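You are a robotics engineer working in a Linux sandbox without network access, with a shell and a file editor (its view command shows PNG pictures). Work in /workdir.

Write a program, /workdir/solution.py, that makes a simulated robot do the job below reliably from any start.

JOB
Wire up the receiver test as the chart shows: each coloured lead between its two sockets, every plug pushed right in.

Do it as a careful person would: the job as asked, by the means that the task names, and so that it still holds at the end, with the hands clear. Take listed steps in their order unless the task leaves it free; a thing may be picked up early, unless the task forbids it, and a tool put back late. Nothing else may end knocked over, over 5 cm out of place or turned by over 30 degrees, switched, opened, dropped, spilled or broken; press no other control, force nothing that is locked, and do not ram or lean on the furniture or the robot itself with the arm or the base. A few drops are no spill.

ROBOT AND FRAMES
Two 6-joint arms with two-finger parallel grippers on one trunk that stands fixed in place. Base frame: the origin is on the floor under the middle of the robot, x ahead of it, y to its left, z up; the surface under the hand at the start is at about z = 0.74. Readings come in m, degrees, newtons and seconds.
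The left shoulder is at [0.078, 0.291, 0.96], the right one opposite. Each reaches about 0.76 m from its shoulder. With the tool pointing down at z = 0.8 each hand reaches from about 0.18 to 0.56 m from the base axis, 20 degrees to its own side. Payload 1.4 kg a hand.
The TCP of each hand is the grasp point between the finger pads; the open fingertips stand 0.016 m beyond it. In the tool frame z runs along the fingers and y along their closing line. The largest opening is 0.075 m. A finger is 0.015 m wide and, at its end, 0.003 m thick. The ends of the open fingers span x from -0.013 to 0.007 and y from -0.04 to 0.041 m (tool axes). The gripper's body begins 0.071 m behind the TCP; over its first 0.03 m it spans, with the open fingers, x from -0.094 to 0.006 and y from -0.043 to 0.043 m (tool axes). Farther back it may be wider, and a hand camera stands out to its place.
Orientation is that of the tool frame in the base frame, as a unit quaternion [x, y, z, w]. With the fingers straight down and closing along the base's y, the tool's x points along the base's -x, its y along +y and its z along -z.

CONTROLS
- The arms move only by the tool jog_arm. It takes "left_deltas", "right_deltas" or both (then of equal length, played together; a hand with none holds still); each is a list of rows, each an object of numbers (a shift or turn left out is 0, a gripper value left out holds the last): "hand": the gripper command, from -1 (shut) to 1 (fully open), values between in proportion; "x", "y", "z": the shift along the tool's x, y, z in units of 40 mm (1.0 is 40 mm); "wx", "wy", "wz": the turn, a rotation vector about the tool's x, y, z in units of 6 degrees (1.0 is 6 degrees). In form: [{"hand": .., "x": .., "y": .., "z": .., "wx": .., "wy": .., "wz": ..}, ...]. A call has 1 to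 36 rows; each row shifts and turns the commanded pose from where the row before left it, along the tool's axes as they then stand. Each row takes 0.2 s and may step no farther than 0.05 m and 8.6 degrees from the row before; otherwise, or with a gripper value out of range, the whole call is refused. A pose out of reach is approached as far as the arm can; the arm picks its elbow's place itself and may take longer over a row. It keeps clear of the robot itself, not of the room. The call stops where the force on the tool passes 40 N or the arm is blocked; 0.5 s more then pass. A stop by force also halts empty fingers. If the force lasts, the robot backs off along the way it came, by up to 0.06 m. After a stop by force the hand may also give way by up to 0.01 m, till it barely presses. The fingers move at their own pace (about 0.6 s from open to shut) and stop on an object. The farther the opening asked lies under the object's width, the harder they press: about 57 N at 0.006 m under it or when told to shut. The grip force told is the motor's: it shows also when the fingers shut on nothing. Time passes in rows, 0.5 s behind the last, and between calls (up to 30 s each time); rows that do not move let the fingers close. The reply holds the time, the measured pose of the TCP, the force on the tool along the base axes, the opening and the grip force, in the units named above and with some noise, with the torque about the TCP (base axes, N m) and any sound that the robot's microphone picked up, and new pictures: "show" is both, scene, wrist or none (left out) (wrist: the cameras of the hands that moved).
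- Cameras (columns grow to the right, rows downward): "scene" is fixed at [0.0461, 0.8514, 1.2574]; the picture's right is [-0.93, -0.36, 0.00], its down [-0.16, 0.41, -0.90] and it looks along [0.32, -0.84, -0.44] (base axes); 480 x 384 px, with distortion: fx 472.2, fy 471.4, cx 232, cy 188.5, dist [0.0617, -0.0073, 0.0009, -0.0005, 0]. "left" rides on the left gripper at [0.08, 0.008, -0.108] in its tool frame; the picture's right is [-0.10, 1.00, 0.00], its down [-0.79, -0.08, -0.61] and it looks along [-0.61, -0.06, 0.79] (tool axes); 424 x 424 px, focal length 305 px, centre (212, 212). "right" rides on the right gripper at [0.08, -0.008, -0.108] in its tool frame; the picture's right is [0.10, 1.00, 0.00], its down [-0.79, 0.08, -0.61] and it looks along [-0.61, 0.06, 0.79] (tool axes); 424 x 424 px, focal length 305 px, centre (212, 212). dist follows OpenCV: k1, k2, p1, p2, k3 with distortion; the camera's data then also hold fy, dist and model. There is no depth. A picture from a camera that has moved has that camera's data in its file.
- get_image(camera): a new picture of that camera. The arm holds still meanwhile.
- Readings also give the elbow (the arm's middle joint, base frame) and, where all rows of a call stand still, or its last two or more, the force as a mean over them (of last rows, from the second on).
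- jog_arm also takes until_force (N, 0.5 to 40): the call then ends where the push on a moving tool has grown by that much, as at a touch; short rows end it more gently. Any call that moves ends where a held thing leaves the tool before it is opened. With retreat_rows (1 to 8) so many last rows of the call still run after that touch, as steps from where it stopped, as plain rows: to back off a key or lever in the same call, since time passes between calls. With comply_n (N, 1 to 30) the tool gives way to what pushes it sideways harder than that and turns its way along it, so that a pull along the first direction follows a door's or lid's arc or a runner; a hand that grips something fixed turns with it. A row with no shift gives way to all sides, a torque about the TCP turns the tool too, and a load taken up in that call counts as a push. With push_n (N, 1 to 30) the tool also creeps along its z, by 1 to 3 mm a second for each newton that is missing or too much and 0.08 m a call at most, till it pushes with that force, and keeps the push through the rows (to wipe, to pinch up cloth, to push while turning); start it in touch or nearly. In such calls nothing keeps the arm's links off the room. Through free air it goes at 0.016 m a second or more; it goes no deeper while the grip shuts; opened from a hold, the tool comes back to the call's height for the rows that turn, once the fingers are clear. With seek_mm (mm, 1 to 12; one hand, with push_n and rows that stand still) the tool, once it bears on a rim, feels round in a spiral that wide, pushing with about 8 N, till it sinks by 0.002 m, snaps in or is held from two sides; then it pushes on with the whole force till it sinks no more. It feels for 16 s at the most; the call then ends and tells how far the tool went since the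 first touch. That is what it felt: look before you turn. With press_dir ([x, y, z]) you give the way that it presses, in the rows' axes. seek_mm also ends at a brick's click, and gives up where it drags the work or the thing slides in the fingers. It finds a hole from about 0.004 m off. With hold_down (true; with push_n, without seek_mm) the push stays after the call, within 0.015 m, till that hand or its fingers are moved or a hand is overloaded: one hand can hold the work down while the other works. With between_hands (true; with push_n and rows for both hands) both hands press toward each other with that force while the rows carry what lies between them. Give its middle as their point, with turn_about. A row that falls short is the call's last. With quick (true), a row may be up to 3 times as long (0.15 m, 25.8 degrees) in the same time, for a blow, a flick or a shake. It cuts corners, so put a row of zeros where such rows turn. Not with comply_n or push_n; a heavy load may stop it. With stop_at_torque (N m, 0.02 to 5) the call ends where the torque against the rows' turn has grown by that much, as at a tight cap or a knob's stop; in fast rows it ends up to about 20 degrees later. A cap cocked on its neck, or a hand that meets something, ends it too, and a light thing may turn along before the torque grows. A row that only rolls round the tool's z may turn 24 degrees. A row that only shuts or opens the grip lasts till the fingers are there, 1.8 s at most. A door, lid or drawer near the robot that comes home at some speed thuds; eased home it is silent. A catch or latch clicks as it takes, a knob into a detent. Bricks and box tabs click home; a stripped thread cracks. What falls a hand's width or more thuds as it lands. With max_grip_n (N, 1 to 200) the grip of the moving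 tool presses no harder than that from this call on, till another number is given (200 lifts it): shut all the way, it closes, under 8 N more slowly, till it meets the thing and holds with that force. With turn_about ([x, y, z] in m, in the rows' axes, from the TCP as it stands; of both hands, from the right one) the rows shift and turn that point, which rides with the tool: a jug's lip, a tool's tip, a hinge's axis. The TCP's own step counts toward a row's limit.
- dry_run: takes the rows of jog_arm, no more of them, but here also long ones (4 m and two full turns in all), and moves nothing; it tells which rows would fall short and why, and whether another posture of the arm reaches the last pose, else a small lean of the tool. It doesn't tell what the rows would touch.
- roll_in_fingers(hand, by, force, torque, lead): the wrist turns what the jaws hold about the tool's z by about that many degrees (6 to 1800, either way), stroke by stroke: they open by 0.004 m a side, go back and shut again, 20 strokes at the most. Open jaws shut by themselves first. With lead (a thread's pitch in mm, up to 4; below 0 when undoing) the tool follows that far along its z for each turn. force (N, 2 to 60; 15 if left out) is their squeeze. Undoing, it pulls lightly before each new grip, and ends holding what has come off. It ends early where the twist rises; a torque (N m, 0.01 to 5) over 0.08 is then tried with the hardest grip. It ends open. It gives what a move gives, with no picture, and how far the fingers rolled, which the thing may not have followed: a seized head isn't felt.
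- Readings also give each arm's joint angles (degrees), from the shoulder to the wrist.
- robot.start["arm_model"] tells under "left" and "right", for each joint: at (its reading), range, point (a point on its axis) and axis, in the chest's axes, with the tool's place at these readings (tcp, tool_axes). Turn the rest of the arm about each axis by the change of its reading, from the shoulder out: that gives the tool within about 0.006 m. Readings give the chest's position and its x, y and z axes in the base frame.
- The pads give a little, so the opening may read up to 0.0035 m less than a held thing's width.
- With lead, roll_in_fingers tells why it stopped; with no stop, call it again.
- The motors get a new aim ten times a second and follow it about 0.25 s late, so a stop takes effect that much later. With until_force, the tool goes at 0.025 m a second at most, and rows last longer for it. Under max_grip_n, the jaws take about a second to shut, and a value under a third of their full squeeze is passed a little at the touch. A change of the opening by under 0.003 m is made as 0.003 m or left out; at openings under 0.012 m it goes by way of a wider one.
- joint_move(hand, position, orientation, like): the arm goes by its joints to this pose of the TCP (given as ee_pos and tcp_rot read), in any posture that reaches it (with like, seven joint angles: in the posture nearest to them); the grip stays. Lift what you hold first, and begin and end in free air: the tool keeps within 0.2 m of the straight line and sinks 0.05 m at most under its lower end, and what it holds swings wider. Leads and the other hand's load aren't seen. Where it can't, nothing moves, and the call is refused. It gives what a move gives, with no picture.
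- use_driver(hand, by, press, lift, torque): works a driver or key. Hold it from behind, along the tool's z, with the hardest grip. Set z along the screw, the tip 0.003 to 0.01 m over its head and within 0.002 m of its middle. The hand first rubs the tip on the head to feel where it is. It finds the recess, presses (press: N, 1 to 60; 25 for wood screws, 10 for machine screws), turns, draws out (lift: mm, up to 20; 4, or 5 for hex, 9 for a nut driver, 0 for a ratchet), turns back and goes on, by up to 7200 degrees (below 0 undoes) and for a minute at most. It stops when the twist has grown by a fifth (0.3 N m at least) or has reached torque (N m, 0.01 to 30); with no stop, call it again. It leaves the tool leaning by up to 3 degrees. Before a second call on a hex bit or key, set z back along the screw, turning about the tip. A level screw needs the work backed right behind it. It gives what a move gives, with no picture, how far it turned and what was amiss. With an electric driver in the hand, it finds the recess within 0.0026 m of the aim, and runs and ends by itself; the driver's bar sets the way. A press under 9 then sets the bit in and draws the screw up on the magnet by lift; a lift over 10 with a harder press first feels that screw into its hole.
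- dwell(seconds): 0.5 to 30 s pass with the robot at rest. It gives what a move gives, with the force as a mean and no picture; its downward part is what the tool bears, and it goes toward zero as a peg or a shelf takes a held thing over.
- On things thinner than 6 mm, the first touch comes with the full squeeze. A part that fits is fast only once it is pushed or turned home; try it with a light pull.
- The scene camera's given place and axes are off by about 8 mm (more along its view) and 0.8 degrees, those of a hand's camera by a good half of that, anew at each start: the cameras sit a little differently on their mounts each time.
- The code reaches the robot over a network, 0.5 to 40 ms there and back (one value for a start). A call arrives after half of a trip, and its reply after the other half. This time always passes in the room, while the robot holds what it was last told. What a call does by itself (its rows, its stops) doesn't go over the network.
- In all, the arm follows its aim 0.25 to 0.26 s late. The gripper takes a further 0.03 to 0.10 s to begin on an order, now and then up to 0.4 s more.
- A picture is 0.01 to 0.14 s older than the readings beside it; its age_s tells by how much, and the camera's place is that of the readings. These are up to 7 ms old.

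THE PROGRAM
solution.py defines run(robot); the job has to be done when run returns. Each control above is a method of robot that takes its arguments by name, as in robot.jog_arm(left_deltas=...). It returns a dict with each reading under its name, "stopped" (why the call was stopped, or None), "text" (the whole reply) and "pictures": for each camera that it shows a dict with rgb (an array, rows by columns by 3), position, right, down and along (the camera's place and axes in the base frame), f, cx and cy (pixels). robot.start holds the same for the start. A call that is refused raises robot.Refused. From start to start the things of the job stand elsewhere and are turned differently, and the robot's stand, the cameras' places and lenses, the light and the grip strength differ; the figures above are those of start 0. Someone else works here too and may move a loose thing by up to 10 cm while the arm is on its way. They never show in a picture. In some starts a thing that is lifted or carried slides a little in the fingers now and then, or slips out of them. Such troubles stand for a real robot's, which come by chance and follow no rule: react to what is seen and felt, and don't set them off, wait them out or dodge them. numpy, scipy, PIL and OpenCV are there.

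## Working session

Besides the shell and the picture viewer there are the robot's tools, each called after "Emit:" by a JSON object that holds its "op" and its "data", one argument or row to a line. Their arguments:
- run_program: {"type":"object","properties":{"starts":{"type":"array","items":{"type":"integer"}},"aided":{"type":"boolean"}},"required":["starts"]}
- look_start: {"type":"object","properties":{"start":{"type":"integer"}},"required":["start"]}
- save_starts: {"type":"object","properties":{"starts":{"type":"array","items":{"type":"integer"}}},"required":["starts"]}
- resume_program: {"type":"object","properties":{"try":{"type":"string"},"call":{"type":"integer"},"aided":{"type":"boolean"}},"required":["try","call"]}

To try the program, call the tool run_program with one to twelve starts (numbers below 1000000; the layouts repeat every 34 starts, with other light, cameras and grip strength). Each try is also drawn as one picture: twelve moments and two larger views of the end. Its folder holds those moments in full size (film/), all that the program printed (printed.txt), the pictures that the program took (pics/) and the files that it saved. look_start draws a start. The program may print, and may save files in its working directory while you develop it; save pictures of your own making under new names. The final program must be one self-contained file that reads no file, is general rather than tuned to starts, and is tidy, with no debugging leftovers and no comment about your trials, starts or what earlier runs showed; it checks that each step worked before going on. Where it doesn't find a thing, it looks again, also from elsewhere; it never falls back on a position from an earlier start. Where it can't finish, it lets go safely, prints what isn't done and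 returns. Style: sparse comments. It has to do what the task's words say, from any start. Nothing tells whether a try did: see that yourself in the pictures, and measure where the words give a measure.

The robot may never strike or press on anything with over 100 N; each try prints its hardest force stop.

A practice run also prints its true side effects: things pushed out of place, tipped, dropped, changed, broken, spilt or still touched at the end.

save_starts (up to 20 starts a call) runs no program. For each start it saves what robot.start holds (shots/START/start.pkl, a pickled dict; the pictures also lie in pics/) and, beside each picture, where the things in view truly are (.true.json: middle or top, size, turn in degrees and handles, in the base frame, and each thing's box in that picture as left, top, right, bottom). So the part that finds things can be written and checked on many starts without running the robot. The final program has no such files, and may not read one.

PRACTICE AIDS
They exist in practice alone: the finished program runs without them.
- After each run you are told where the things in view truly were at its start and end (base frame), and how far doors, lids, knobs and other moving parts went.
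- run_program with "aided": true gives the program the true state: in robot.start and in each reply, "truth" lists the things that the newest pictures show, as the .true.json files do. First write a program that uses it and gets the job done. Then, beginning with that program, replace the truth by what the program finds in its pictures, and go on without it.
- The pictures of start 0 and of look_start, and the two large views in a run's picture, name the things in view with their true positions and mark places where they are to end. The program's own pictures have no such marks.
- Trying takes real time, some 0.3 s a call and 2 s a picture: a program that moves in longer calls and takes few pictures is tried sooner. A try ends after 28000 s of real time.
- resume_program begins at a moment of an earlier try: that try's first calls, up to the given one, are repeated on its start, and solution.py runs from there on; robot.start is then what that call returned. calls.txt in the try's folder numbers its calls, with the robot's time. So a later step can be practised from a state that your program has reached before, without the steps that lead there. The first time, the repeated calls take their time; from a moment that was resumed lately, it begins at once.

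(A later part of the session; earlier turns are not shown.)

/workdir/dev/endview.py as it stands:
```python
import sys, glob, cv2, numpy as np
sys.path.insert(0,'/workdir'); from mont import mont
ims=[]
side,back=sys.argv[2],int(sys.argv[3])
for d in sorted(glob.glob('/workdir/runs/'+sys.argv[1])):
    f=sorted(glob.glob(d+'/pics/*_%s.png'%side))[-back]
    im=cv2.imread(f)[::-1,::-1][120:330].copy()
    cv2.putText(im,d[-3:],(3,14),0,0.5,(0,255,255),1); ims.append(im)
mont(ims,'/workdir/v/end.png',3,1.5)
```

Emit:
{"op": "run_program", "data": {
  "starts": [359,360,361,362,363,364,365,366,367,368,369]
}}

```text
start 359: the program ran to its end; ended at 408 s after 267 calls; force stops 0; side effects: none; picture: runs/044_start359/film.png
truly, at the start (base frame, m): red test lead middle [0.381, 0.292, 0.753]; red banana plug middle [0.468, 0.321, 0.756], turned -90.0 degrees; red banana plug middle [0.468, 0.263, 0.756], turned -90.0 degrees; black test lead middle [0.382, 0.072, 0.753]; black banana plug middle [0.469, 0.101, 0.756], turned -90.0 degrees; black banana plug middle [0.469, 0.043, 0.756], turned -90.0 degrees; yellow test lead middle [0.381, 0.182, 0.753]; yellow banana plug middle [0.469, 0.211, 0.756], turned -90.0 degrees; yellow banana plug middle [0.469, 0.153, 0.756], turned -90.0 degrees; green test lead middle [0.383, -0.148, 0.753]; green banana plug middle [0.47, -0.119, 0.756], turned -90.0 degrees; green banana plug middle [0.47, -0.177, 0.756], turned -90.0 degrees; blue test lead middle [0.382, -0.038, 0.753]; blue banana plug middle [0.469, -0.009, 0.756], turned -90.0 degrees; blue banana plug middle [0.47, -0.067, 0.756], turned -90.0 degrees; white test lead middle [0.383, -0.258, 0.753]
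truly, at the end (base frame, m): red test lead middle [0.447, 0.184, 0.799]; red banana plug middle [0.521, 0.122, 0.802], turned -90.0 degrees; red banana plug middle [0.52, 0.249, 0.802], turned -89.0 degrees; black test lead middle [0.436, 0.185, 0.786]; black banana plug middle [0.52, 0.21, 0.802], turned -90.0 degrees; black banana plug middle [0.521, 0.162, 0.802], turned -90.0 degrees; yellow test lead middle [0.447, 0.034, 0.789]; yellow banana plug middle [0.521, -0.006, 0.802], turned -90.0 degrees; yellow banana plug middle [0.521, 0.082, 0.802], turned -89.0 degrees; green test lead middle [0.446, 0.0, 0.792]; green banana plug middle [0.522, -0.046, 0.802], turned -90.0 degrees; green banana plug middle [0.521, 0.042, 0.802], turned -89.0 degrees; blue test lead middle [0.44, -0.151, 0.791]; blue banana plug middle [0.522, -0.086, 0.802], turned -89.0 degrees; blue banana plug middle [0.522, -0.214, 0.802], turned -90.0 degrees; white test lead middle [0.441, -0.145, 0.794]
12 of 12 plugs are pushed home.

start 360: the program ran to its end; ended at 429 s after 272 calls; force stops 0; side effects: none; picture: runs/044_start360/film.png
truly, at the start (base frame, m): red test lead middle [0.309, 0.2, 0.753]; red banana plug middle [0.398, 0.227, 0.756], turned -91.0 degrees; red banana plug middle [0.396, 0.169, 0.756], turned -91.0 degrees; black test lead middle [0.305, -0.02, 0.753]; black banana plug middle [0.393, 0.007, 0.756], turned -91.0 degrees; black banana plug middle [0.392, -0.051, 0.756], turned -91.0 degrees; yellow test lead middle [0.307, 0.09, 0.753]; yellow banana plug middle [0.395, 0.117, 0.756], turned -91.0 degrees; yellow banana plug middle [0.394, 0.059, 0.756], turned -91.0 degrees; green test lead middle [0.301, -0.24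, 0.753]; green banana plug middle [0.389, -0.213, 0.756], turned -91.0 degrees; green banana plug middle [0.388, -0.271, 0.756], turned -91.0 degrees; blue test lead middle [0.303, -0.13, 0.753]; blue banana plug middle [0.391, -0.103, 0.756], turned -91.0 degrees; blue banana plug middle [0.39, -0.161, 0.756], turned -91.0 degrees; white test lead middle [0.299, -0.35, 0.753]
truly, at the end (base frame, m): red test lead middle [0.373, 0.092, 0.801]; red banana plug middle [0.446, 0.026, 0.802], turned -92.0 degrees; red banana plug middle [0.448, 0.154, 0.802], turned -91.0 degrees; black test lead middle [0.362, 0.091, 0.785]; black banana plug middle [0.447, 0.114, 0.802], turned -91.0 degrees; black banana plug middle [0.446, 0.066, 0.802], turned -91.0 degrees; yellow test lead middle [0.37, -0.059, 0.789]; yellow banana plug middle [0.443, -0.102, 0.802], turned -91.0 degrees; yellow banana plug middle [0.445, -0.014, 0.802], turned -91.0 degrees; green test lead middle [0.368, -0.093, 0.792]; green banana plug middle [0.443, -0.142, 0.802], turned -91.0 degrees; green banana plug middle [0.444, -0.054, 0.802], turned -91.0 degrees; blue test lead middle [0.359, -0.244, 0.791]; blue banana plug middle [0.442, -0.182, 0.802], turned -91.0 degrees; blue banana plug middle [0.439, -0.31, 0.802], turned -91.0 degrees; white test lead middle [0.36, -0.239, 0.794]
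12 of 12 plugs are pushed home.

start 361: the program ran to its end; ended at 414 s after 266 calls; force stops 0; side effects: none; picture: runs/044_start361/film.png
truly, at the start (base frame, m): red test lead middle [0.284, 0.292, 0.753]; red banana plug middle [0.371, 0.321, 0.756], turned -90.0 degrees; red banana plug middle [0.371, 0.263, 0.756], turned -90.0 degrees; black test lead middle [0.284, 0.072, 0.753]; black banana plug middle [0.371, 0.101, 0.756], turned -90.0 degrees; black banana plug middle [0.371, 0.043, 0.756], turned -90.0 degrees; yellow test lead middle [0.284, 0.182, 0.753]; yellow banana plug middle [0.371, 0.211, 0.756], turned -90.0 degrees; yellow banana plug middle [0.371, 0.153, 0.756], turned -90.0 degrees; green test lead middle [0.283, -0.148, 0.753]; green banana plug middle [0.371, -0.119, 0.756], turned -90.0 degrees; green banana plug middle [0.371, -0.177, 0.756], turned -90.0 degrees; blue test lead middle [0.284, -0.038, 0.753]; blue banana plug middle [0.371, -0.009, 0.756], turned -90.0 degrees; blue banana plug middle [0.371, -0.067, 0.756], turned -90.0 degrees; white test lead middle [0.283, -0.258, 0.753]
truly, at the end (base frame, m): red test lead middle [0.35, 0.185, 0.8]; red banana plug middle [0.423, 0.122, 0.802], turned -91.0 degrees; red banana plug middle [0.423, 0.249, 0.802], turned -90.0 degrees; black test lead middle [0.338, 0.185, 0.786]; black banana plug middle [0.423, 0.209, 0.802], turned -90.0 degrees; black banana plug middle [0.423, 0.161, 0.802], turned -90.0 degrees; yellow test lead middle [0.349, 0.034, 0.789]; yellow banana plug middle [0.423, -0.007, 0.802], turned -90.0 degrees; yellow banana plug middle [0.423, 0.081, 0.802], turned -90.0 degrees; green test lead middle [0.348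, 0.0, 0.792]; green banana plug middle [0.423, -0.047, 0.802], turned -91.0 degrees; green banana plug middle [0.423, 0.041, 0.802], turned -90.0 degrees; blue test lead middle [0.341, -0.15, 0.791]; blue banana plug middle [0.423, -0.087, 0.802], turned -90.0 degrees; blue banana plug middle [0.423, -0.214, 0.802], turned -91.0 degrees; white test lead middle [0.342, -0.146, 0.794]
12 of 12 plugs are pushed home.

start 362: the program ran to its end; ended at 498 s after 333 calls; force stops 0; side effects: none; picture: runs/044_start362/film.png
truly, at the start (base frame, m): red test lead middle [0.243, 0.25, 0.753]; red banana plug middle [0.33, 0.28, 0.756], turned -89.0 degrees; red banana plug middle [0.331, 0.222, 0.756], turned -89.0 degrees; black test lead middle [0.246, 0.03, 0.753]; black banana plug middle [0.333, 0.06, 0.756], turned -89.0 degrees; black banana plug middle [0.333, 0.002, 0.756], turned -89.0 degrees; yellow test lead middle [0.244, 0.14, 0.753]; yellow banana plug middle [0.331, 0.17, 0.756], turned -89.0 degrees; yellow banana plug middle [0.332, 0.112, 0.756], turned -89.0 degrees; green test lead middle [0.248, -0.19, 0.753]; green banana plug middle [0.335, -0.16, 0.756], turned -89.0 degrees; green banana plug middle [0.336, -0.218, 0.756], turned -89.0 degrees; blue test lead middle [0.247, -0.08, 0.753]; blue banana plug middle [0.334, -0.05, 0.756], turned -89.0 degrees; blue banana plug middle [0.335, -0.108, 0.756], turned -89.0 degrees; white test lead middle [0.25, -0.3, 0.753]
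truly, at the end (base frame, m): red test lead middle [0.31, 0.143, 0.799]; red banana plug middle [0.384, 0.081, 0.802], turned -89.0 degrees; red banana plug middle [0.383, 0.209, 0.802], turned -89.0 degrees; black test lead middle [0.298, 0.143, 0.785]; black banana plug middle [0.383, 0.169, 0.802], turned -89.0 degrees; black banana plug middle [0.384, 0.121, 0.802], turned -89.0 degrees; yellow test lead middle [0.311, -0.007, 0.789]; yellow banana plug middle [0.386, -0.047, 0.802], turned -90.0 degrees; yellow banana plug middle [0.385, 0.041, 0.802], turned -89.0 degrees; green test lead middle [0.311, -0.041, 0.792]; green banana plug middle [0.386, -0.087, 0.802], turned -90.0 degrees; green banana plug middle [0.385, 0.001, 0.802], turned -89.0 degrees; blue test lead middle [0.306, -0.192, 0.791]; blue banana plug middle [0.387, -0.127, 0.802], turned -89.0 degrees; blue banana plug middle [0.389, -0.255, 0.802], turned -90.0 degrees; white test lead middle [0.307, -0.186, 0.794]
12 of 12 plugs are pushed home.

start 363: the program ran to its end; ended at 419 s after 268 calls; force stops 0; side effects: none; picture: runs/044_start363/film.png
truly, at the start (base frame, m): red test lead middle [0.327, 0.252, 0.753]; red banana plug middle [0.416, 0.276, 0.756], turned -93.0 degrees; red banana plug middle [0.413, 0.218, 0.756], turned -93.0 degrees; black test lead middle [0.316, 0.032, 0.753]; black banana plug middle [0.405, 0.057, 0.756], turned -93.0 degrees; black banana plug middle [0.402, -0.001, 0.756], turned -93.0 degrees; yellow test lead middle [0.322, 0.142, 0.753]; yellow banana plug middle [0.411, 0.167, 0.756], turned -93.0 degrees; yellow banana plug middle [0.408, 0.109, 0.756], turned -93.0 degrees; green test lead middle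 [0.306, -0.188, 0.753]; green banana plug middle [0.394, -0.163, 0.756], turned -93.0 degrees; green banana plug middle [0.392, -0.221, 0.756], turned -93.0 degrees; blue test lead middle [0.311, -0.078, 0.753]; blue banana plug middle [0.4, -0.053, 0.756], turned -93.0 degrees; blue banana plug middle [0.397, -0.111, 0.756], turned -93.0 degrees; white test lead middle [0.3, -0.298, 0.753]
truly, at the end (base frame, m): red test lead middle [0.388, 0.142, 0.8]; red banana plug middle [0.459, 0.074, 0.802], turned -93.0 degrees; red banana plug middle [0.464, 0.201, 0.802], turned -92.0 degrees; black test lead middle [0.377, 0.141, 0.785]; black banana plug middle [0.463, 0.162, 0.802], turned -93.0 degrees; black banana plug middle [0.46, 0.114, 0.802], turned -93.0 degrees; yellow test lead middle [0.38, -0.009, 0.788]; yellow banana plug middle [0.452, -0.054, 0.802], turned -93.0 degrees; yellow banana plug middle [0.456, 0.034, 0.802], turned -92.0 degrees; green test lead middle [0.377, -0.043, 0.792]; green banana plug middle [0.45, -0.094, 0.802], turned -93.0 degrees; green banana plug middle [0.454, -0.006, 0.802], turned -92.0 degrees; blue test lead middle [0.364, -0.194, 0.79]; blue banana plug middle [0.448, -0.134, 0.802], turned -93.0 degrees; blue banana plug middle [0.442, -0.261, 0.802], turned -93.0 degrees; white test lead middle [0.365, -0.189, 0.793]
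12 of 12 plugs are pushed home.

start 364: the program ran to its end; ended at 436 s after 276 calls; force stops 0; side effects: none; picture: runs/044_start364/film.png
truly, at the start (base frame, m): red test lead middle [0.381, 0.309, 0.753]; red banana plug middle [0.47, 0.332, 0.756], turned -94.0 degrees; red banana plug middle [0.467, 0.275, 0.756], turned -94.0 degrees; black test lead middle [0.367, 0.089, 0.753]; black banana plug middle [0.456, 0.113, 0.756], turned -94.0 degrees; black banana plug middle [0.453, 0.055, 0.756], turned -94.0 degrees; yellow test lead middle [0.374, 0.199, 0.753]; yellow banana plug middle [0.463, 0.223, 0.756], turned -94.0 degrees; yellow banana plug middle [0.46, 0.165, 0.756], turned -94.0 degrees; green test lead middle [0.353, -0.13, 0.753]; green banana plug middle [0.442, -0.107, 0.756], turned -94.0 degrees; green banana plug middle [0.439, -0.165, 0.756], turned -94.0 degrees; blue test lead middle [0.36, -0.02, 0.753]; blue banana plug middle [0.449, 0.003, 0.756], turned -94.0 degrees; blue banana plug middle [0.446, -0.055, 0.756], turned -94.0 degrees; white test lead middle [0.346, -0.24, 0.753]
truly, at the end (base frame, m): red test lead middle [0.439, 0.198, 0.791]; red banana plug middle [0.51, 0.13, 0.802], turned -94.0 degrees; red banana plug middle [0.517, 0.257, 0.802], turned -93.0 degrees; black test lead middle [0.429, 0.182, 0.791]; black banana plug middle [0.515, 0.217, 0.802], turned -93.0 degrees; black banana plug middle [0.512, 0.169, 0.802], turned -93.0 degrees; yellow test lead middle [0.43, 0.047, 0.789]; yellow banana plug middle [0.502, 0.002, 0.802], turned -94.0 degrees; yellow banana plug middle [0.507, 0.089, 0.802], turned -93.0 degrees; green test lead middle [0.427, 0.013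, 0.792]; green banana plug middle [0.499, -0.038, 0.802], turned -94.0 degrees; green banana plug middle [0.505, 0.05, 0.802], turned -93.0 degrees; blue test lead middle [0.411, -0.137, 0.791]; blue banana plug middle [0.497, -0.078, 0.802], turned -93.0 degrees; blue banana plug middle [0.489, -0.206, 0.802], turned -94.0 degrees; white test lead middle [0.412, -0.133, 0.794]
12 of 12 plugs are pushed home.

start 365: the program ran to its end; ended at 464 s after 290 calls; force stops 0; side effects: none; picture: runs/044_start365/film.png
truly, at the start (base frame, m): red test lead middle [0.383, 0.151, 0.753]; red banana plug middle [0.471, 0.18, 0.756], turned -90.0 degrees; red banana plug middle [0.47, 0.122, 0.756], turned -90.0 degrees; black test lead middle [0.382, -0.069, 0.753]; black banana plug middle [0.47, -0.04, 0.756], turned -90.0 degrees; black banana plug middle [0.469, -0.098, 0.756], turned -90.0 degrees; yellow test lead middle [0.383, 0.041, 0.753]; yellow banana plug middle [0.47, 0.07, 0.756], turned -90.0 degrees; yellow banana plug middle [0.47, 0.012, 0.756], turned -90.0 degrees; green test lead middle [0.381, -0.289, 0.753]; green banana plug middle [0.469, -0.26, 0.756], turned -90.0 degrees; green banana plug middle [0.468, -0.318, 0.756], turned -90.0 degrees; blue test lead middle [0.382, -0.179, 0.753]; blue banana plug middle [0.469, -0.15, 0.756], turned -90.0 degrees; blue banana plug middle [0.469, -0.208, 0.756], turned -90.0 degrees; white test lead middle [0.381, -0.399, 0.753]
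truly, at the end (base frame, m): red test lead middle [0.447, 0.044, 0.791]; red banana plug middle [0.522, -0.02, 0.802], turned -91.0 degrees; red banana plug middle [0.522, 0.107, 0.802], turned -90.0 degrees; black test lead middle [0.439, 0.028, 0.791]; black banana plug middle [0.522, 0.067, 0.802], turned -90.0 degrees; black banana plug middle [0.522, 0.019, 0.802], turned -90.0 degrees; yellow test lead middle [0.448, -0.108, 0.789]; yellow banana plug middle [0.521, -0.149, 0.802], turned -91.0 degrees; yellow banana plug middle [0.522, -0.061, 0.802], turned -90.0 degrees; green test lead middle [0.446, -0.141, 0.792]; green banana plug middle [0.521, -0.189, 0.802], turned -91.0 degrees; green banana plug middle [0.522, -0.101, 0.802], turned -90.0 degrees; blue test lead middle [0.439, -0.292, 0.79]; blue banana plug middle [0.521, -0.229, 0.802], turned -90.0 degrees; blue banana plug middle [0.521, -0.356, 0.802], turned -91.0 degrees; white test lead middle [0.441, -0.287, 0.794]
12 of 12 plugs are pushed home.

start 366: the program ran to its end; ended at 421 s after 273 calls; force stops 0; side effects: none; picture: runs/044_start366/film.png
truly, at the start (base frame, m): red test lead middle [0.343, 0.302, 0.753]; red banana plug middle [0.43, 0.33, 0.756], turned -91.0 degrees; red banana plug middle [0.43, 0.272, 0.756], turned -91.0 degrees; black test lead middle [0.34, 0.082, 0.753]; black banana plug middle [0.428, 0.11, 0.756], turned -91.0 degrees; black banana plug middle [0.427, 0.052, 0.756], turned -91.0 degrees; yellow test lead middle [0.341, 0.192, 0.753]; yellow banana plug middle [0.429, 0.22, 0.756], turned -91.0 degrees; yellow banana plug middle [0.429, 0.162, 0.756], turned -91.0 degrees; green test lead middle [0.338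, -0.138, 0.753]; green banana plug middle [0.425, -0.11, 0.756], turned -91.0 degrees; green banana plug middle [0.425, -0.168, 0.756], turned -91.0 degrees; blue test lead middle [0.339, -0.028, 0.753]; blue banana plug middle [0.427, 0.0, 0.756], turned -91.0 degrees; blue banana plug middle [0.426, -0.058, 0.756], turned -91.0 degrees; white test lead middle [0.336, -0.248, 0.753]
truly, at the end (base frame, m): red test lead middle [0.407, 0.194, 0.799]; red banana plug middle [0.48, 0.13, 0.802], turned -91.0 degrees; red banana plug middle [0.481, 0.258, 0.802], turned -90.0 degrees; black test lead middle [0.396, 0.194, 0.786]; black banana plug middle [0.481, 0.218, 0.802], turned -91.0 degrees; black banana plug middle [0.481, 0.17, 0.802], turned -91.0 degrees; yellow test lead middle [0.405, 0.043, 0.789]; yellow banana plug middle [0.479, 0.002, 0.802], turned -91.0 degrees; yellow banana plug middle [0.48, 0.09, 0.802], turned -90.0 degrees; green test lead middle [0.403, 0.01, 0.792]; green banana plug middle [0.478, -0.038, 0.802], turned -91.0 degrees; green banana plug middle [0.479, 0.05, 0.802], turned -90.0 degrees; blue test lead middle [0.395, -0.141, 0.79]; blue banana plug middle [0.478, -0.078, 0.802], turned -90.0 degrees; blue banana plug middle [0.476, -0.206, 0.802], turned -91.0 degrees; white test lead middle [0.397, -0.137, 0.794]
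12 of 12 plugs are pushed home.

start 367: the program ran to its end; ended at 454 s after 281 calls; force stops 0; side effects: none; picture: runs/044_start367/film.png
truly, at the start (base frame, m): red test lead middle [0.323, 0.304, 0.753]; red banana plug middle [0.412, 0.328, 0.756], turned -93.0 degrees; red banana plug middle [0.409, 0.27, 0.756], turned -93.0 degrees; black test lead middle [0.311, 0.084, 0.753]; black banana plug middle [0.4, 0.109, 0.756], turned -93.0 degrees; black banana plug middle [0.397, 0.051, 0.756], turned -93.0 degrees; yellow test lead middle [0.317, 0.194, 0.753]; yellow banana plug middle [0.406, 0.218, 0.756], turned -93.0 degrees; yellow banana plug middle [0.403, 0.16, 0.756], turned -93.0 degrees; green test lead middle [0.299, -0.135, 0.753]; green banana plug middle [0.388, -0.111, 0.756], turned -93.0 degrees; green banana plug middle [0.385, -0.169, 0.756], turned -93.0 degrees; blue test lead middle [0.305, -0.025, 0.753]; blue banana plug middle [0.394, -0.001, 0.756], turned -93.0 degrees; blue banana plug middle [0.391, -0.059, 0.756], turned -93.0 degrees; white test lead middle [0.293, -0.245, 0.753]
truly, at the end (base frame, m): red test lead middle [0.382, 0.198, 0.8]; red banana plug middle [0.453, 0.126, 0.802], turned -93.0 degrees; red banana plug middle [0.46, 0.253, 0.802], turned -93.0 degrees; black test lead middle [0.372, 0.187, 0.786]; black banana plug middle [0.458, 0.213, 0.802], turned -93.0 degrees; black banana plug middle [0.456, 0.166, 0.802], turned -93.0 degrees; yellow test lead middle [0.374, 0.043, 0.789]; yellow banana plug middle [0.446, -0.002, 0.802], turned -94.0 degrees; yellow banana plug middle [0.451, 0.086, 0.802], turned -93.0 degrees; green test lead middle [0.371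, 0.009, 0.792]; green banana plug middle [0.444, -0.042, 0.802], turned -94.0 degrees; green banana plug middle [0.449, 0.046, 0.802], turned -93.0 degrees; blue test lead middle [0.356, -0.141, 0.791]; blue banana plug middle [0.442, -0.082, 0.802], turned -93.0 degrees; blue banana plug middle [0.435, -0.21, 0.802], turned -93.0 degrees; white test lead middle [0.358, -0.137, 0.794]
12 of 12 plugs are pushed home.

start 368: the program ran to its end; ended at 436 s after 269 calls; force stops 0; side effects: none; picture: runs/044_start368/film.png
truly, at the start (base frame, m): red test lead middle [0.37, 0.146, 0.753]; red banana plug middle [0.458, 0.173, 0.756], turned -91.0 degrees; red banana plug middle [0.457, 0.115, 0.756], turned -91.0 degrees; black test lead middle [0.365, -0.074, 0.753]; black banana plug middle [0.453, -0.047, 0.756], turned -91.0 degrees; black banana plug middle [0.452, -0.105, 0.756], turned -91.0 degrees; yellow test lead middle [0.367, 0.036, 0.753]; yellow banana plug middle [0.456, 0.063, 0.756], turned -91.0 degrees; yellow banana plug middle [0.454, 0.005, 0.756], turned -91.0 degrees; green test lead middle [0.36, -0.294, 0.753]; green banana plug middle [0.448, -0.267, 0.756], turned -91.0 degrees; green banana plug middle [0.447, -0.325, 0.756], turned -91.0 degrees; blue test lead middle [0.363, -0.184, 0.753]; blue banana plug middle [0.451, -0.157, 0.756], turned -91.0 degrees; blue banana plug middle [0.45, -0.215, 0.756], turned -91.0 degrees; white test lead middle [0.358, -0.404, 0.753]
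truly, at the end (base frame, m): red test lead middle [0.433, 0.039, 0.792]; red banana plug middle [0.506, -0.028, 0.802], turned -92.0 degrees; red banana plug middle [0.509, 0.1, 0.802], turned -91.0 degrees; black test lead middle [0.423, 0.023, 0.791]; black banana plug middle [0.508, 0.06, 0.802], turned -91.0 degrees; black banana plug middle [0.507, 0.012, 0.802], turned -91.0 degrees; yellow test lead middle [0.43, -0.114, 0.789]; yellow banana plug middle [0.503, -0.156, 0.802], turned -91.0 degrees; yellow banana plug middle [0.505, -0.068, 0.802], turned -91.0 degrees; green test lead middle [0.428, -0.147, 0.792]; green banana plug middle [0.502, -0.196, 0.802], turned -92.0 degrees; green banana plug middle [0.504, -0.108, 0.802], turned -91.0 degrees; blue test lead middle [0.418, -0.298, 0.791]; blue banana plug middle [0.501, -0.236, 0.802], turned -91.0 degrees; blue banana plug middle [0.499, -0.364, 0.802], turned -91.0 degrees; white test lead middle [0.42, -0.293, 0.794]
12 of 12 plugs are pushed home.

start 369: the program ran to its end; ended at 428 s after 265 calls; force stops 0; side effects: none; picture: runs/044_start369/film.png
truly, at the start (base frame, m): red test lead middle [0.369, 0.365, 0.753]; red banana plug middle [0.458, 0.389, 0.756], turned -93.0 degrees; red banana plug middle [0.455, 0.331, 0.756], turned -93.0 degrees; black test lead middle [0.357, 0.146, 0.753]; black banana plug middle [0.446, 0.17, 0.756], turned -93.0 degrees; black banana plug middle [0.443, 0.112, 0.756], turned -93.0 degrees; yellow test lead middle [0.363, 0.255, 0.753]; yellow banana plug middle [0.452, 0.28, 0.756], turned -93.0 degrees; yellow banana plug middle [0.449, 0.222, 0.756], turned -93.0 degrees; green test lead middle [0.345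, -0.074, 0.753]; green banana plug middle [0.434, -0.05, 0.756], turned -93.0 degrees; green banana plug middle [0.431, -0.108, 0.756], turned -93.0 degrees; blue test lead middle [0.351, 0.036, 0.753]; blue banana plug middle [0.44, 0.06, 0.756], turned -93.0 degrees; blue banana plug middle [0.437, 0.002, 0.756], turned -93.0 degrees; white test lead middle [0.339, -0.184, 0.753]
truly, at the end (base frame, m): red test lead middle [0.428, 0.256, 0.792]; red banana plug middle [0.499, 0.187, 0.802], turned -94.0 degrees; red banana plug middle [0.506, 0.314, 0.802], turned -93.0 degrees; black test lead middle [0.417, 0.241, 0.791]; black banana plug middle [0.504, 0.275, 0.802], turned -93.0 degrees; black banana plug middle [0.501, 0.227, 0.802], turned -93.0 degrees; yellow test lead middle [0.42, 0.104, 0.789]; yellow banana plug middle [0.492, 0.059, 0.802], turned -93.0 degrees; yellow banana plug middle [0.497, 0.147, 0.802], turned -93.0 degrees; green test lead middle [0.417, 0.07, 0.792]; green banana plug middle [0.49, 0.019, 0.802], turned -94.0 degrees; green banana plug middle [0.494, 0.107, 0.802], turned -93.0 degrees; blue test lead middle [0.402, -0.08, 0.791]; blue banana plug middle [0.487, -0.021, 0.802], turned -93.0 degrees; blue banana plug middle [0.48, -0.149, 0.802], turned -93.0 degrees; white test lead middle [0.404, -0.076, 0.794]
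12 of 12 plugs are pushed home.
```

```bash
cd /workdir && cmp solution.py /tmp/final042.py && echo same && wc -l solution.py && python3 dev/endview.py '043_*' right 1 && cp v/end.png v/end043.png && python3 dev/endview.py '044_*' right 1 && cp v/end.png v/end044.png && ls -la v/end04*.png
```

```text
same
1278 solution.py
-rw-r--r-- 1 agent agent 3032139 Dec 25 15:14 v/end043.png
-rw-r--r-- 1 agent agent 3214984 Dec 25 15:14 v/end044.png
```

View /workdir/v/end043.png

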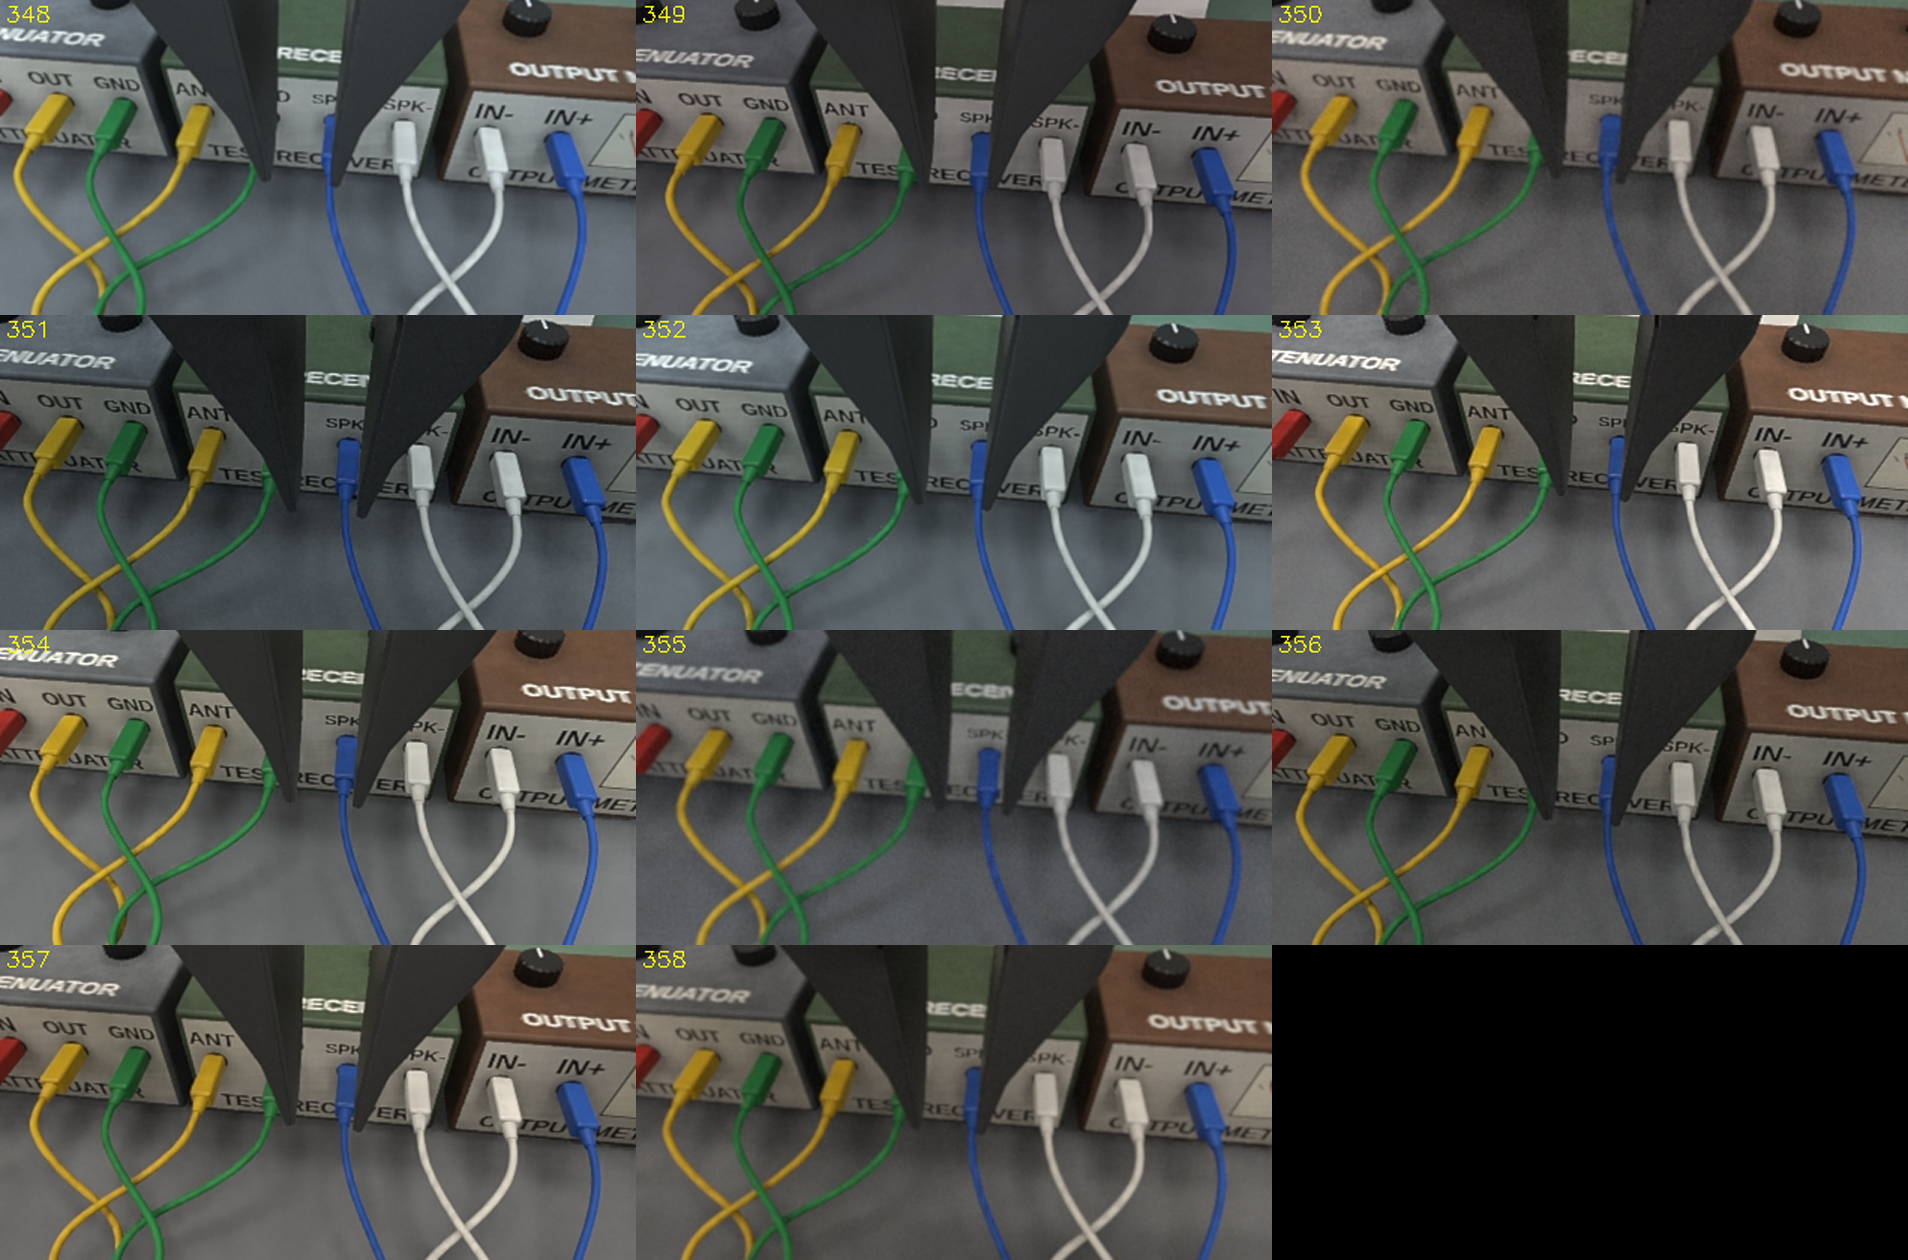

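View /workdir/v/end044.png

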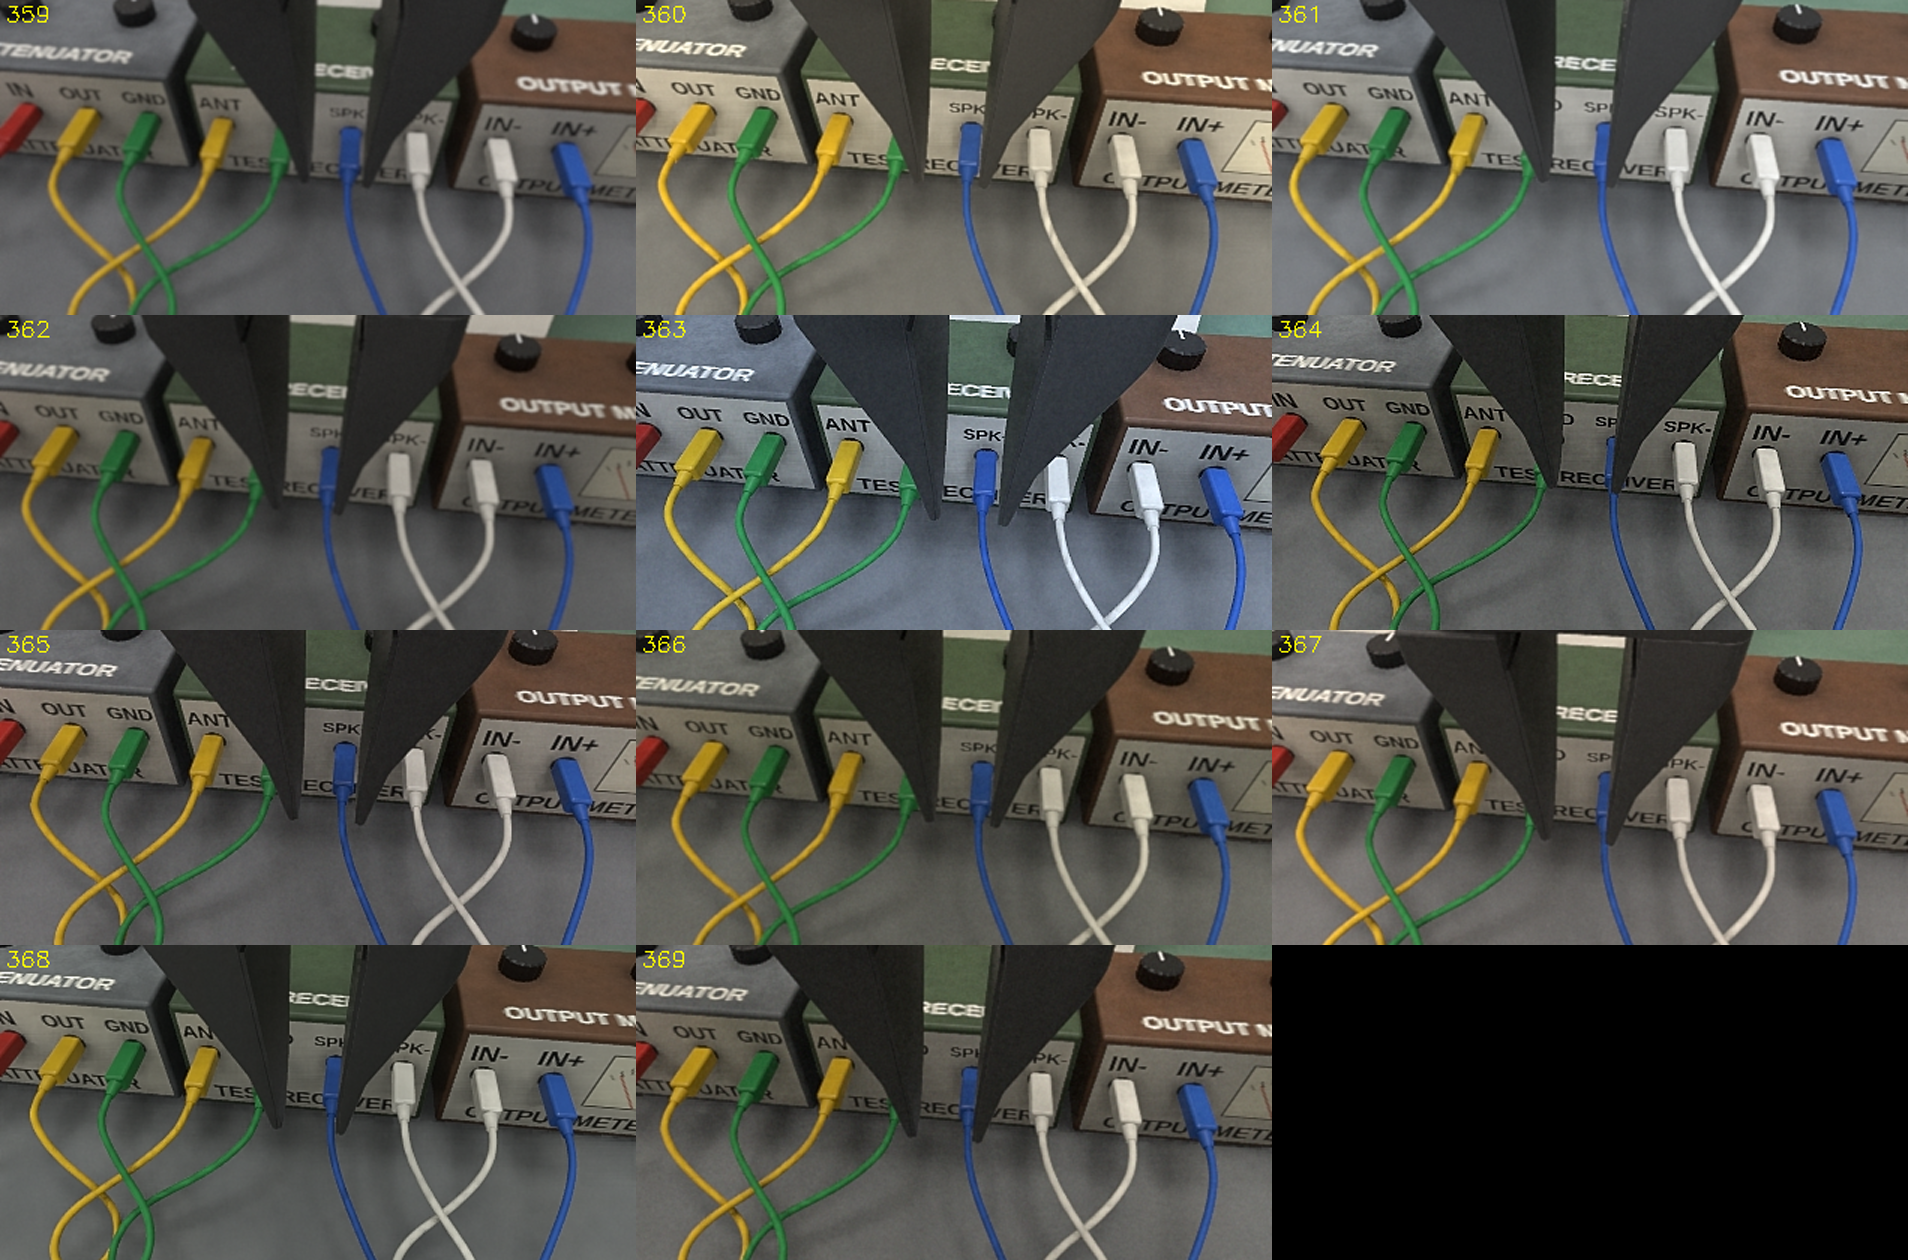

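```bash
cd /workdir && sed -n 1,70p solution.py && grep -n -i "chart" solution.py && grep -n "^def \|^class \|    def " solution.py
```

```text
"""Wires up the receiver test.

Board frame: origin on the mat under the middle of the socket row, x into the panels, y to the left, z up.
Plug frame: origin in the middle of the plug, x towards the pin.
"""
import copy
import itertools
import re
from collections import Counter, namedtuple

import cv2
import numpy as np
from scipy.ndimage import map_coordinates
from scipy.spatial.transform import Rotation

MAT_HEIGHT = 0.75
SOCKET_Z, SOCKET_RADIUS = 0.052, 0.007
SOCKET_Y = np.array([0.232, 0.192, 0.144, 0.104, 0.064, 0.024, -0.024, -0.064, -0.104, -0.144, -0.192, -0.232])
BOX_Y, BOX_TOP = (0.252, 0.084, -0.084, -0.252), 0.088
BOX_TINTS = np.array([[-0.28, 0.36], [-0.04, 0.08], [-0.15, -0.15], [0.24, -0.12]])
FINGER = np.array([[-46, 2.2, -30], [-16.5, 0, 1.8], [-4.3, 0, 15.3], [6.7, 0, 16], [6.7, 2.6, 16], [6.5, 7.6, -10.6],
                   [6.7, 19.6, -40]]) / 1000
PLUG_HALF, PLUG_REAR, PLUG_FRONT, PIN_TIP = 0.0057, -0.0178, 0.0131, 0.029
REST_Z = 0.0072
LEAD_TINTS = {'red': (1.04, -0.1), 'yellow': (0.2, -1.12), 'green': (-0.69, -0.5), 'blue': (-0.41, 0.54)}
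INKS = {'red': (0.72, 0.33, 0.32), 'black': (0.27, 0.27, 0.27), 'yellow': (0.85, 0.73, 0.39),
        'green': (0.34, 0.59, 0.41), 'blue': (0.32, 0.44, 0.71), 'white': (0.75, 0.75, 0.75)}
LYING = (0.003, 0.003, 1e-5, 1e-4, 1e-4, 0.15)
STIFFNESS = np.array([80, 80, 80, 10, 10, 10])
SLACK = np.radians([0.2, 0.45, 0.4, 0.4, 0.38, 0.27])
ROW_KEYS, ROW_UNITS = ('x', 'y', 'z', 'wx', 'wy', 'wz'), np.repeat([0.04, np.radians(6)], 3)
CAMERA, CAMERA_ROOM = (0.08, 0, -0.108), 0.028
BASE_FRONT, BASE_TOP = 0.165, 0.85
PUSH_FORCE = 22
SURELY_IN = 0.75
WIDEST, RELEASE, ELBOW_ROOM = 0.075, 0.018, 0.025
TRAVEL_Z, CARRY_Z = 0.105, 0.09
STANDOFF, TOUCHING, HOME = -0.046, -0.029, -0.013
WELL_IN = 0.0068
CYCLE = np.linspace(0, 2 * np.pi, 13)


def turn(axis, degrees):
    return Rotation.from_euler(axis, degrees, degrees=True).as_matrix()


def rotvec(R):
    return Rotation.from_matrix(R).as_rotvec()


def pose(p, R=np.eye(3)):
    T = np.eye(4)
    T[:3, :3], T[:3, 3] = R, p
    return T


def place(T, X):
    return np.asarray(X) @ T[:3, :3].T + T[:3, 3]


def shifted(T, d):
    return pose(d) @ T


def about(pivot, step):
    """The motion that turns by step[3:] about the pivot and shifts by step[:3]."""
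    R = Rotation.from_rotvec(step[3:]).as_matrix()
    return pose(pivot - R @ pivot + step[:3], R)


462:def chart_dots(ink):
463:    """The chart's row of twelve dots, spaced like the sockets and seen in perspective; or None."""
481:def chart_wiring(view):
482:    """The two sockets of each lead, from the colours of the lines that leave the chart's dots; or None."""
485:    dots = chart_dots((1 - shade.mean(-1)) * (light > 0.7 * np.percentile(light, 97)))
1002:    def read_chart(self):
1003:        """Looks at the chart from several places until two readings agree."""
1009:                wiring = chart_wiring(view)
1014:        raise Setback('the chart could not be read')
1251:        self.read_chart()
43:def turn(axis, degrees):
47:def rotvec(R):
51:def pose(p, R=np.eye(3)):
57:def place(T, X):
61:def shifted(T, d):
65:def about(pivot, step):
71:def unit(v):
75:def upright(M):
80:def heading(T):
84:def distance(a, b):
88:def hand_pose(p, pitch, yaw=0.0):
96:class View:
99:    def __init__(self, picture):
108:    def seen_from(self, frame):
113:    def project(self, X):
117:    def on_plane(self, uv, axis, level):
123:    def lookup(self, image, uv):
127:    def sees(self, uv, margin=2):
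130:    def edges(self, X, outward):
138:def best_shift(view, image, uv, n, reach, cap=0.1):
149:def align(view, image, outline, T, pivot, sigma, reaches, start=(0,) * 6, floor=0.03):
180:def rigid(X, outward):
184:def panel_edges():
202:def round_spots(view, smallest, largest):
216:def boxes_in_order(view, board):
228:def search_board(view):
254:def track_board(view, guess):
276:def finger_edges(gap):
286:def find_mount(view, given):
299:def finger_mask(view, tool, gap):
309:def plug_outline(view, T):
329:def tint(log):
333:def on_mat(view):
339:def colour_shares(view):
356:def plug_contrast(view, colour):
363:class Fit(namedtuple('Fit', 'T edges inside around')):
367:    def sure(self):
371:def fit_plug(view, colour, T, sigma, reaches, starts=((0, 0, 0),), wariness=20):
384:def along(axis, *millimetres):
388:def draw_plug(image, view, T, origin=0, grown=0.0):
395:def tail_share(view, share, T):
402:def pin_share(view, T):
410:def match_plug(view, own, filled, middle):
429:def lying_plugs(view, colour):
452:def apart(a, b):
458:def same_plug(a, b):
462:def chart_dots(ink):
481:def chart_wiring(view):
497:class Chain:
501:    def __init__(self, model, chest):
507:    def forward(self, q):
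516:    def solve(self, goal, q):
527:class Setback(Exception):
531:def off_base(T, front=BASE_FRONT):
537:class Arm:
540:    def __init__(self, robot, side):
551:    def take(self, reply):
557:    def tool(self):
561:    def joints(self, tool):
565:    def learn(self, tool):
578:    def rows(self, poses, step=0.04, spin=8.0):
589:    def follow(self, rows, short):
598:    def command(self, q, push=0.0):
607:    def path(self, goals):
612:    def reaches(self, goals, push=0.0):
626:    def drive(self, poses, step=0.04, opening=None, look=False, still=0):
633:    def note_sag(self):
641:    def move(self, *goals, free=True, **how):
650:    def settle(self, goal, allowed):
668:    def picture(self):
674:    def look(self, learn=True, within=1.0):
688:    def find_base(self):
698:def play(moves, look=False):
718:def move_both(goals, **how):
724:def grip(pitch, tip):
730:def raised(T, height):
734:def clears_boxes(tool):
742:def unrolled(T):
746:def between_fingers(T):
751:def finger_room(tool, obstacles):
760:def aim_at(view, colour, T, least):
768:def pick(arm, plug, hold, obstacles):
795:def carry(arm, colour, goal):
803:def refit_held(view, colour, held):
810:def let_go(arm, look=False):
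817:def lay(arm, colour, goal):
825:def socket_pose(view, socket):
839:def plug_in_socket(view, colour, socket):
847:def press(arm, poses, still=0):
853:def peck(arm, tool_at):
864:def lean(arm, hole, tip, x, force, pitch=0.0, yaw=0.0):
870:def push(arm, hole, tip, most, rock):
878:def pin_tip(arm, colour, socket):
888:def entered(tip):
892:def push_home(arm, colour, socket, view, hole, tip):
908:def comes_free(arm, colour, socket, hole, tip):
917:def seat(arm, colour, socket):
926:    def tool_at(x):
964:class Bench:
965:    def __init__(self, robot):
970:    def stand_at(self, x, y, z, pitch, **how):
974:    def park(self):
977:    def find_board(self):
1002:    def read_chart(self):
1016:    def open_sockets(self, colour):
1019:    def lead_of(self, socket):
1022:    def plugs(self, colour):
1025:    def check_sockets(self, view, evidence):
1037:    def find_loose(self, views):
1055:    def survey(self):
1073:    def obstacles(self, plug):
1081:    def outward(self, colour):
1086:    def shade(self, y, colours):
1091:    def crowding(self, y, colour):
1094:    def stubborn(self, plug):
1098:    def arms_for(self, plug, y):
1102:    def can_pick(self, arm, plug, goal):
1107:    def way_in(self, plug, T, socket):
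1115:    def shift(self, plug, spot):
1125:    def spots(self, plug, y, socket):
1136:    def other_spots(self, plug, socket):
1144:    def make_room(self, colour):
1161:    def next_plug(self, colour):
1166:        def strain(k, j):
1173:    def handle(self, arm, plug, hold, action, goal):
1183:    def leave_in(self, arm, socket, snapped):
1196:    def push_again(self, socket):
1203:    def bring_in(self, colour):
1216:    def prepare(self, colour, later):
1224:    def step(self):
1238:    def recover(self):
1249:    def work(self):
1268:def run(robot):
```

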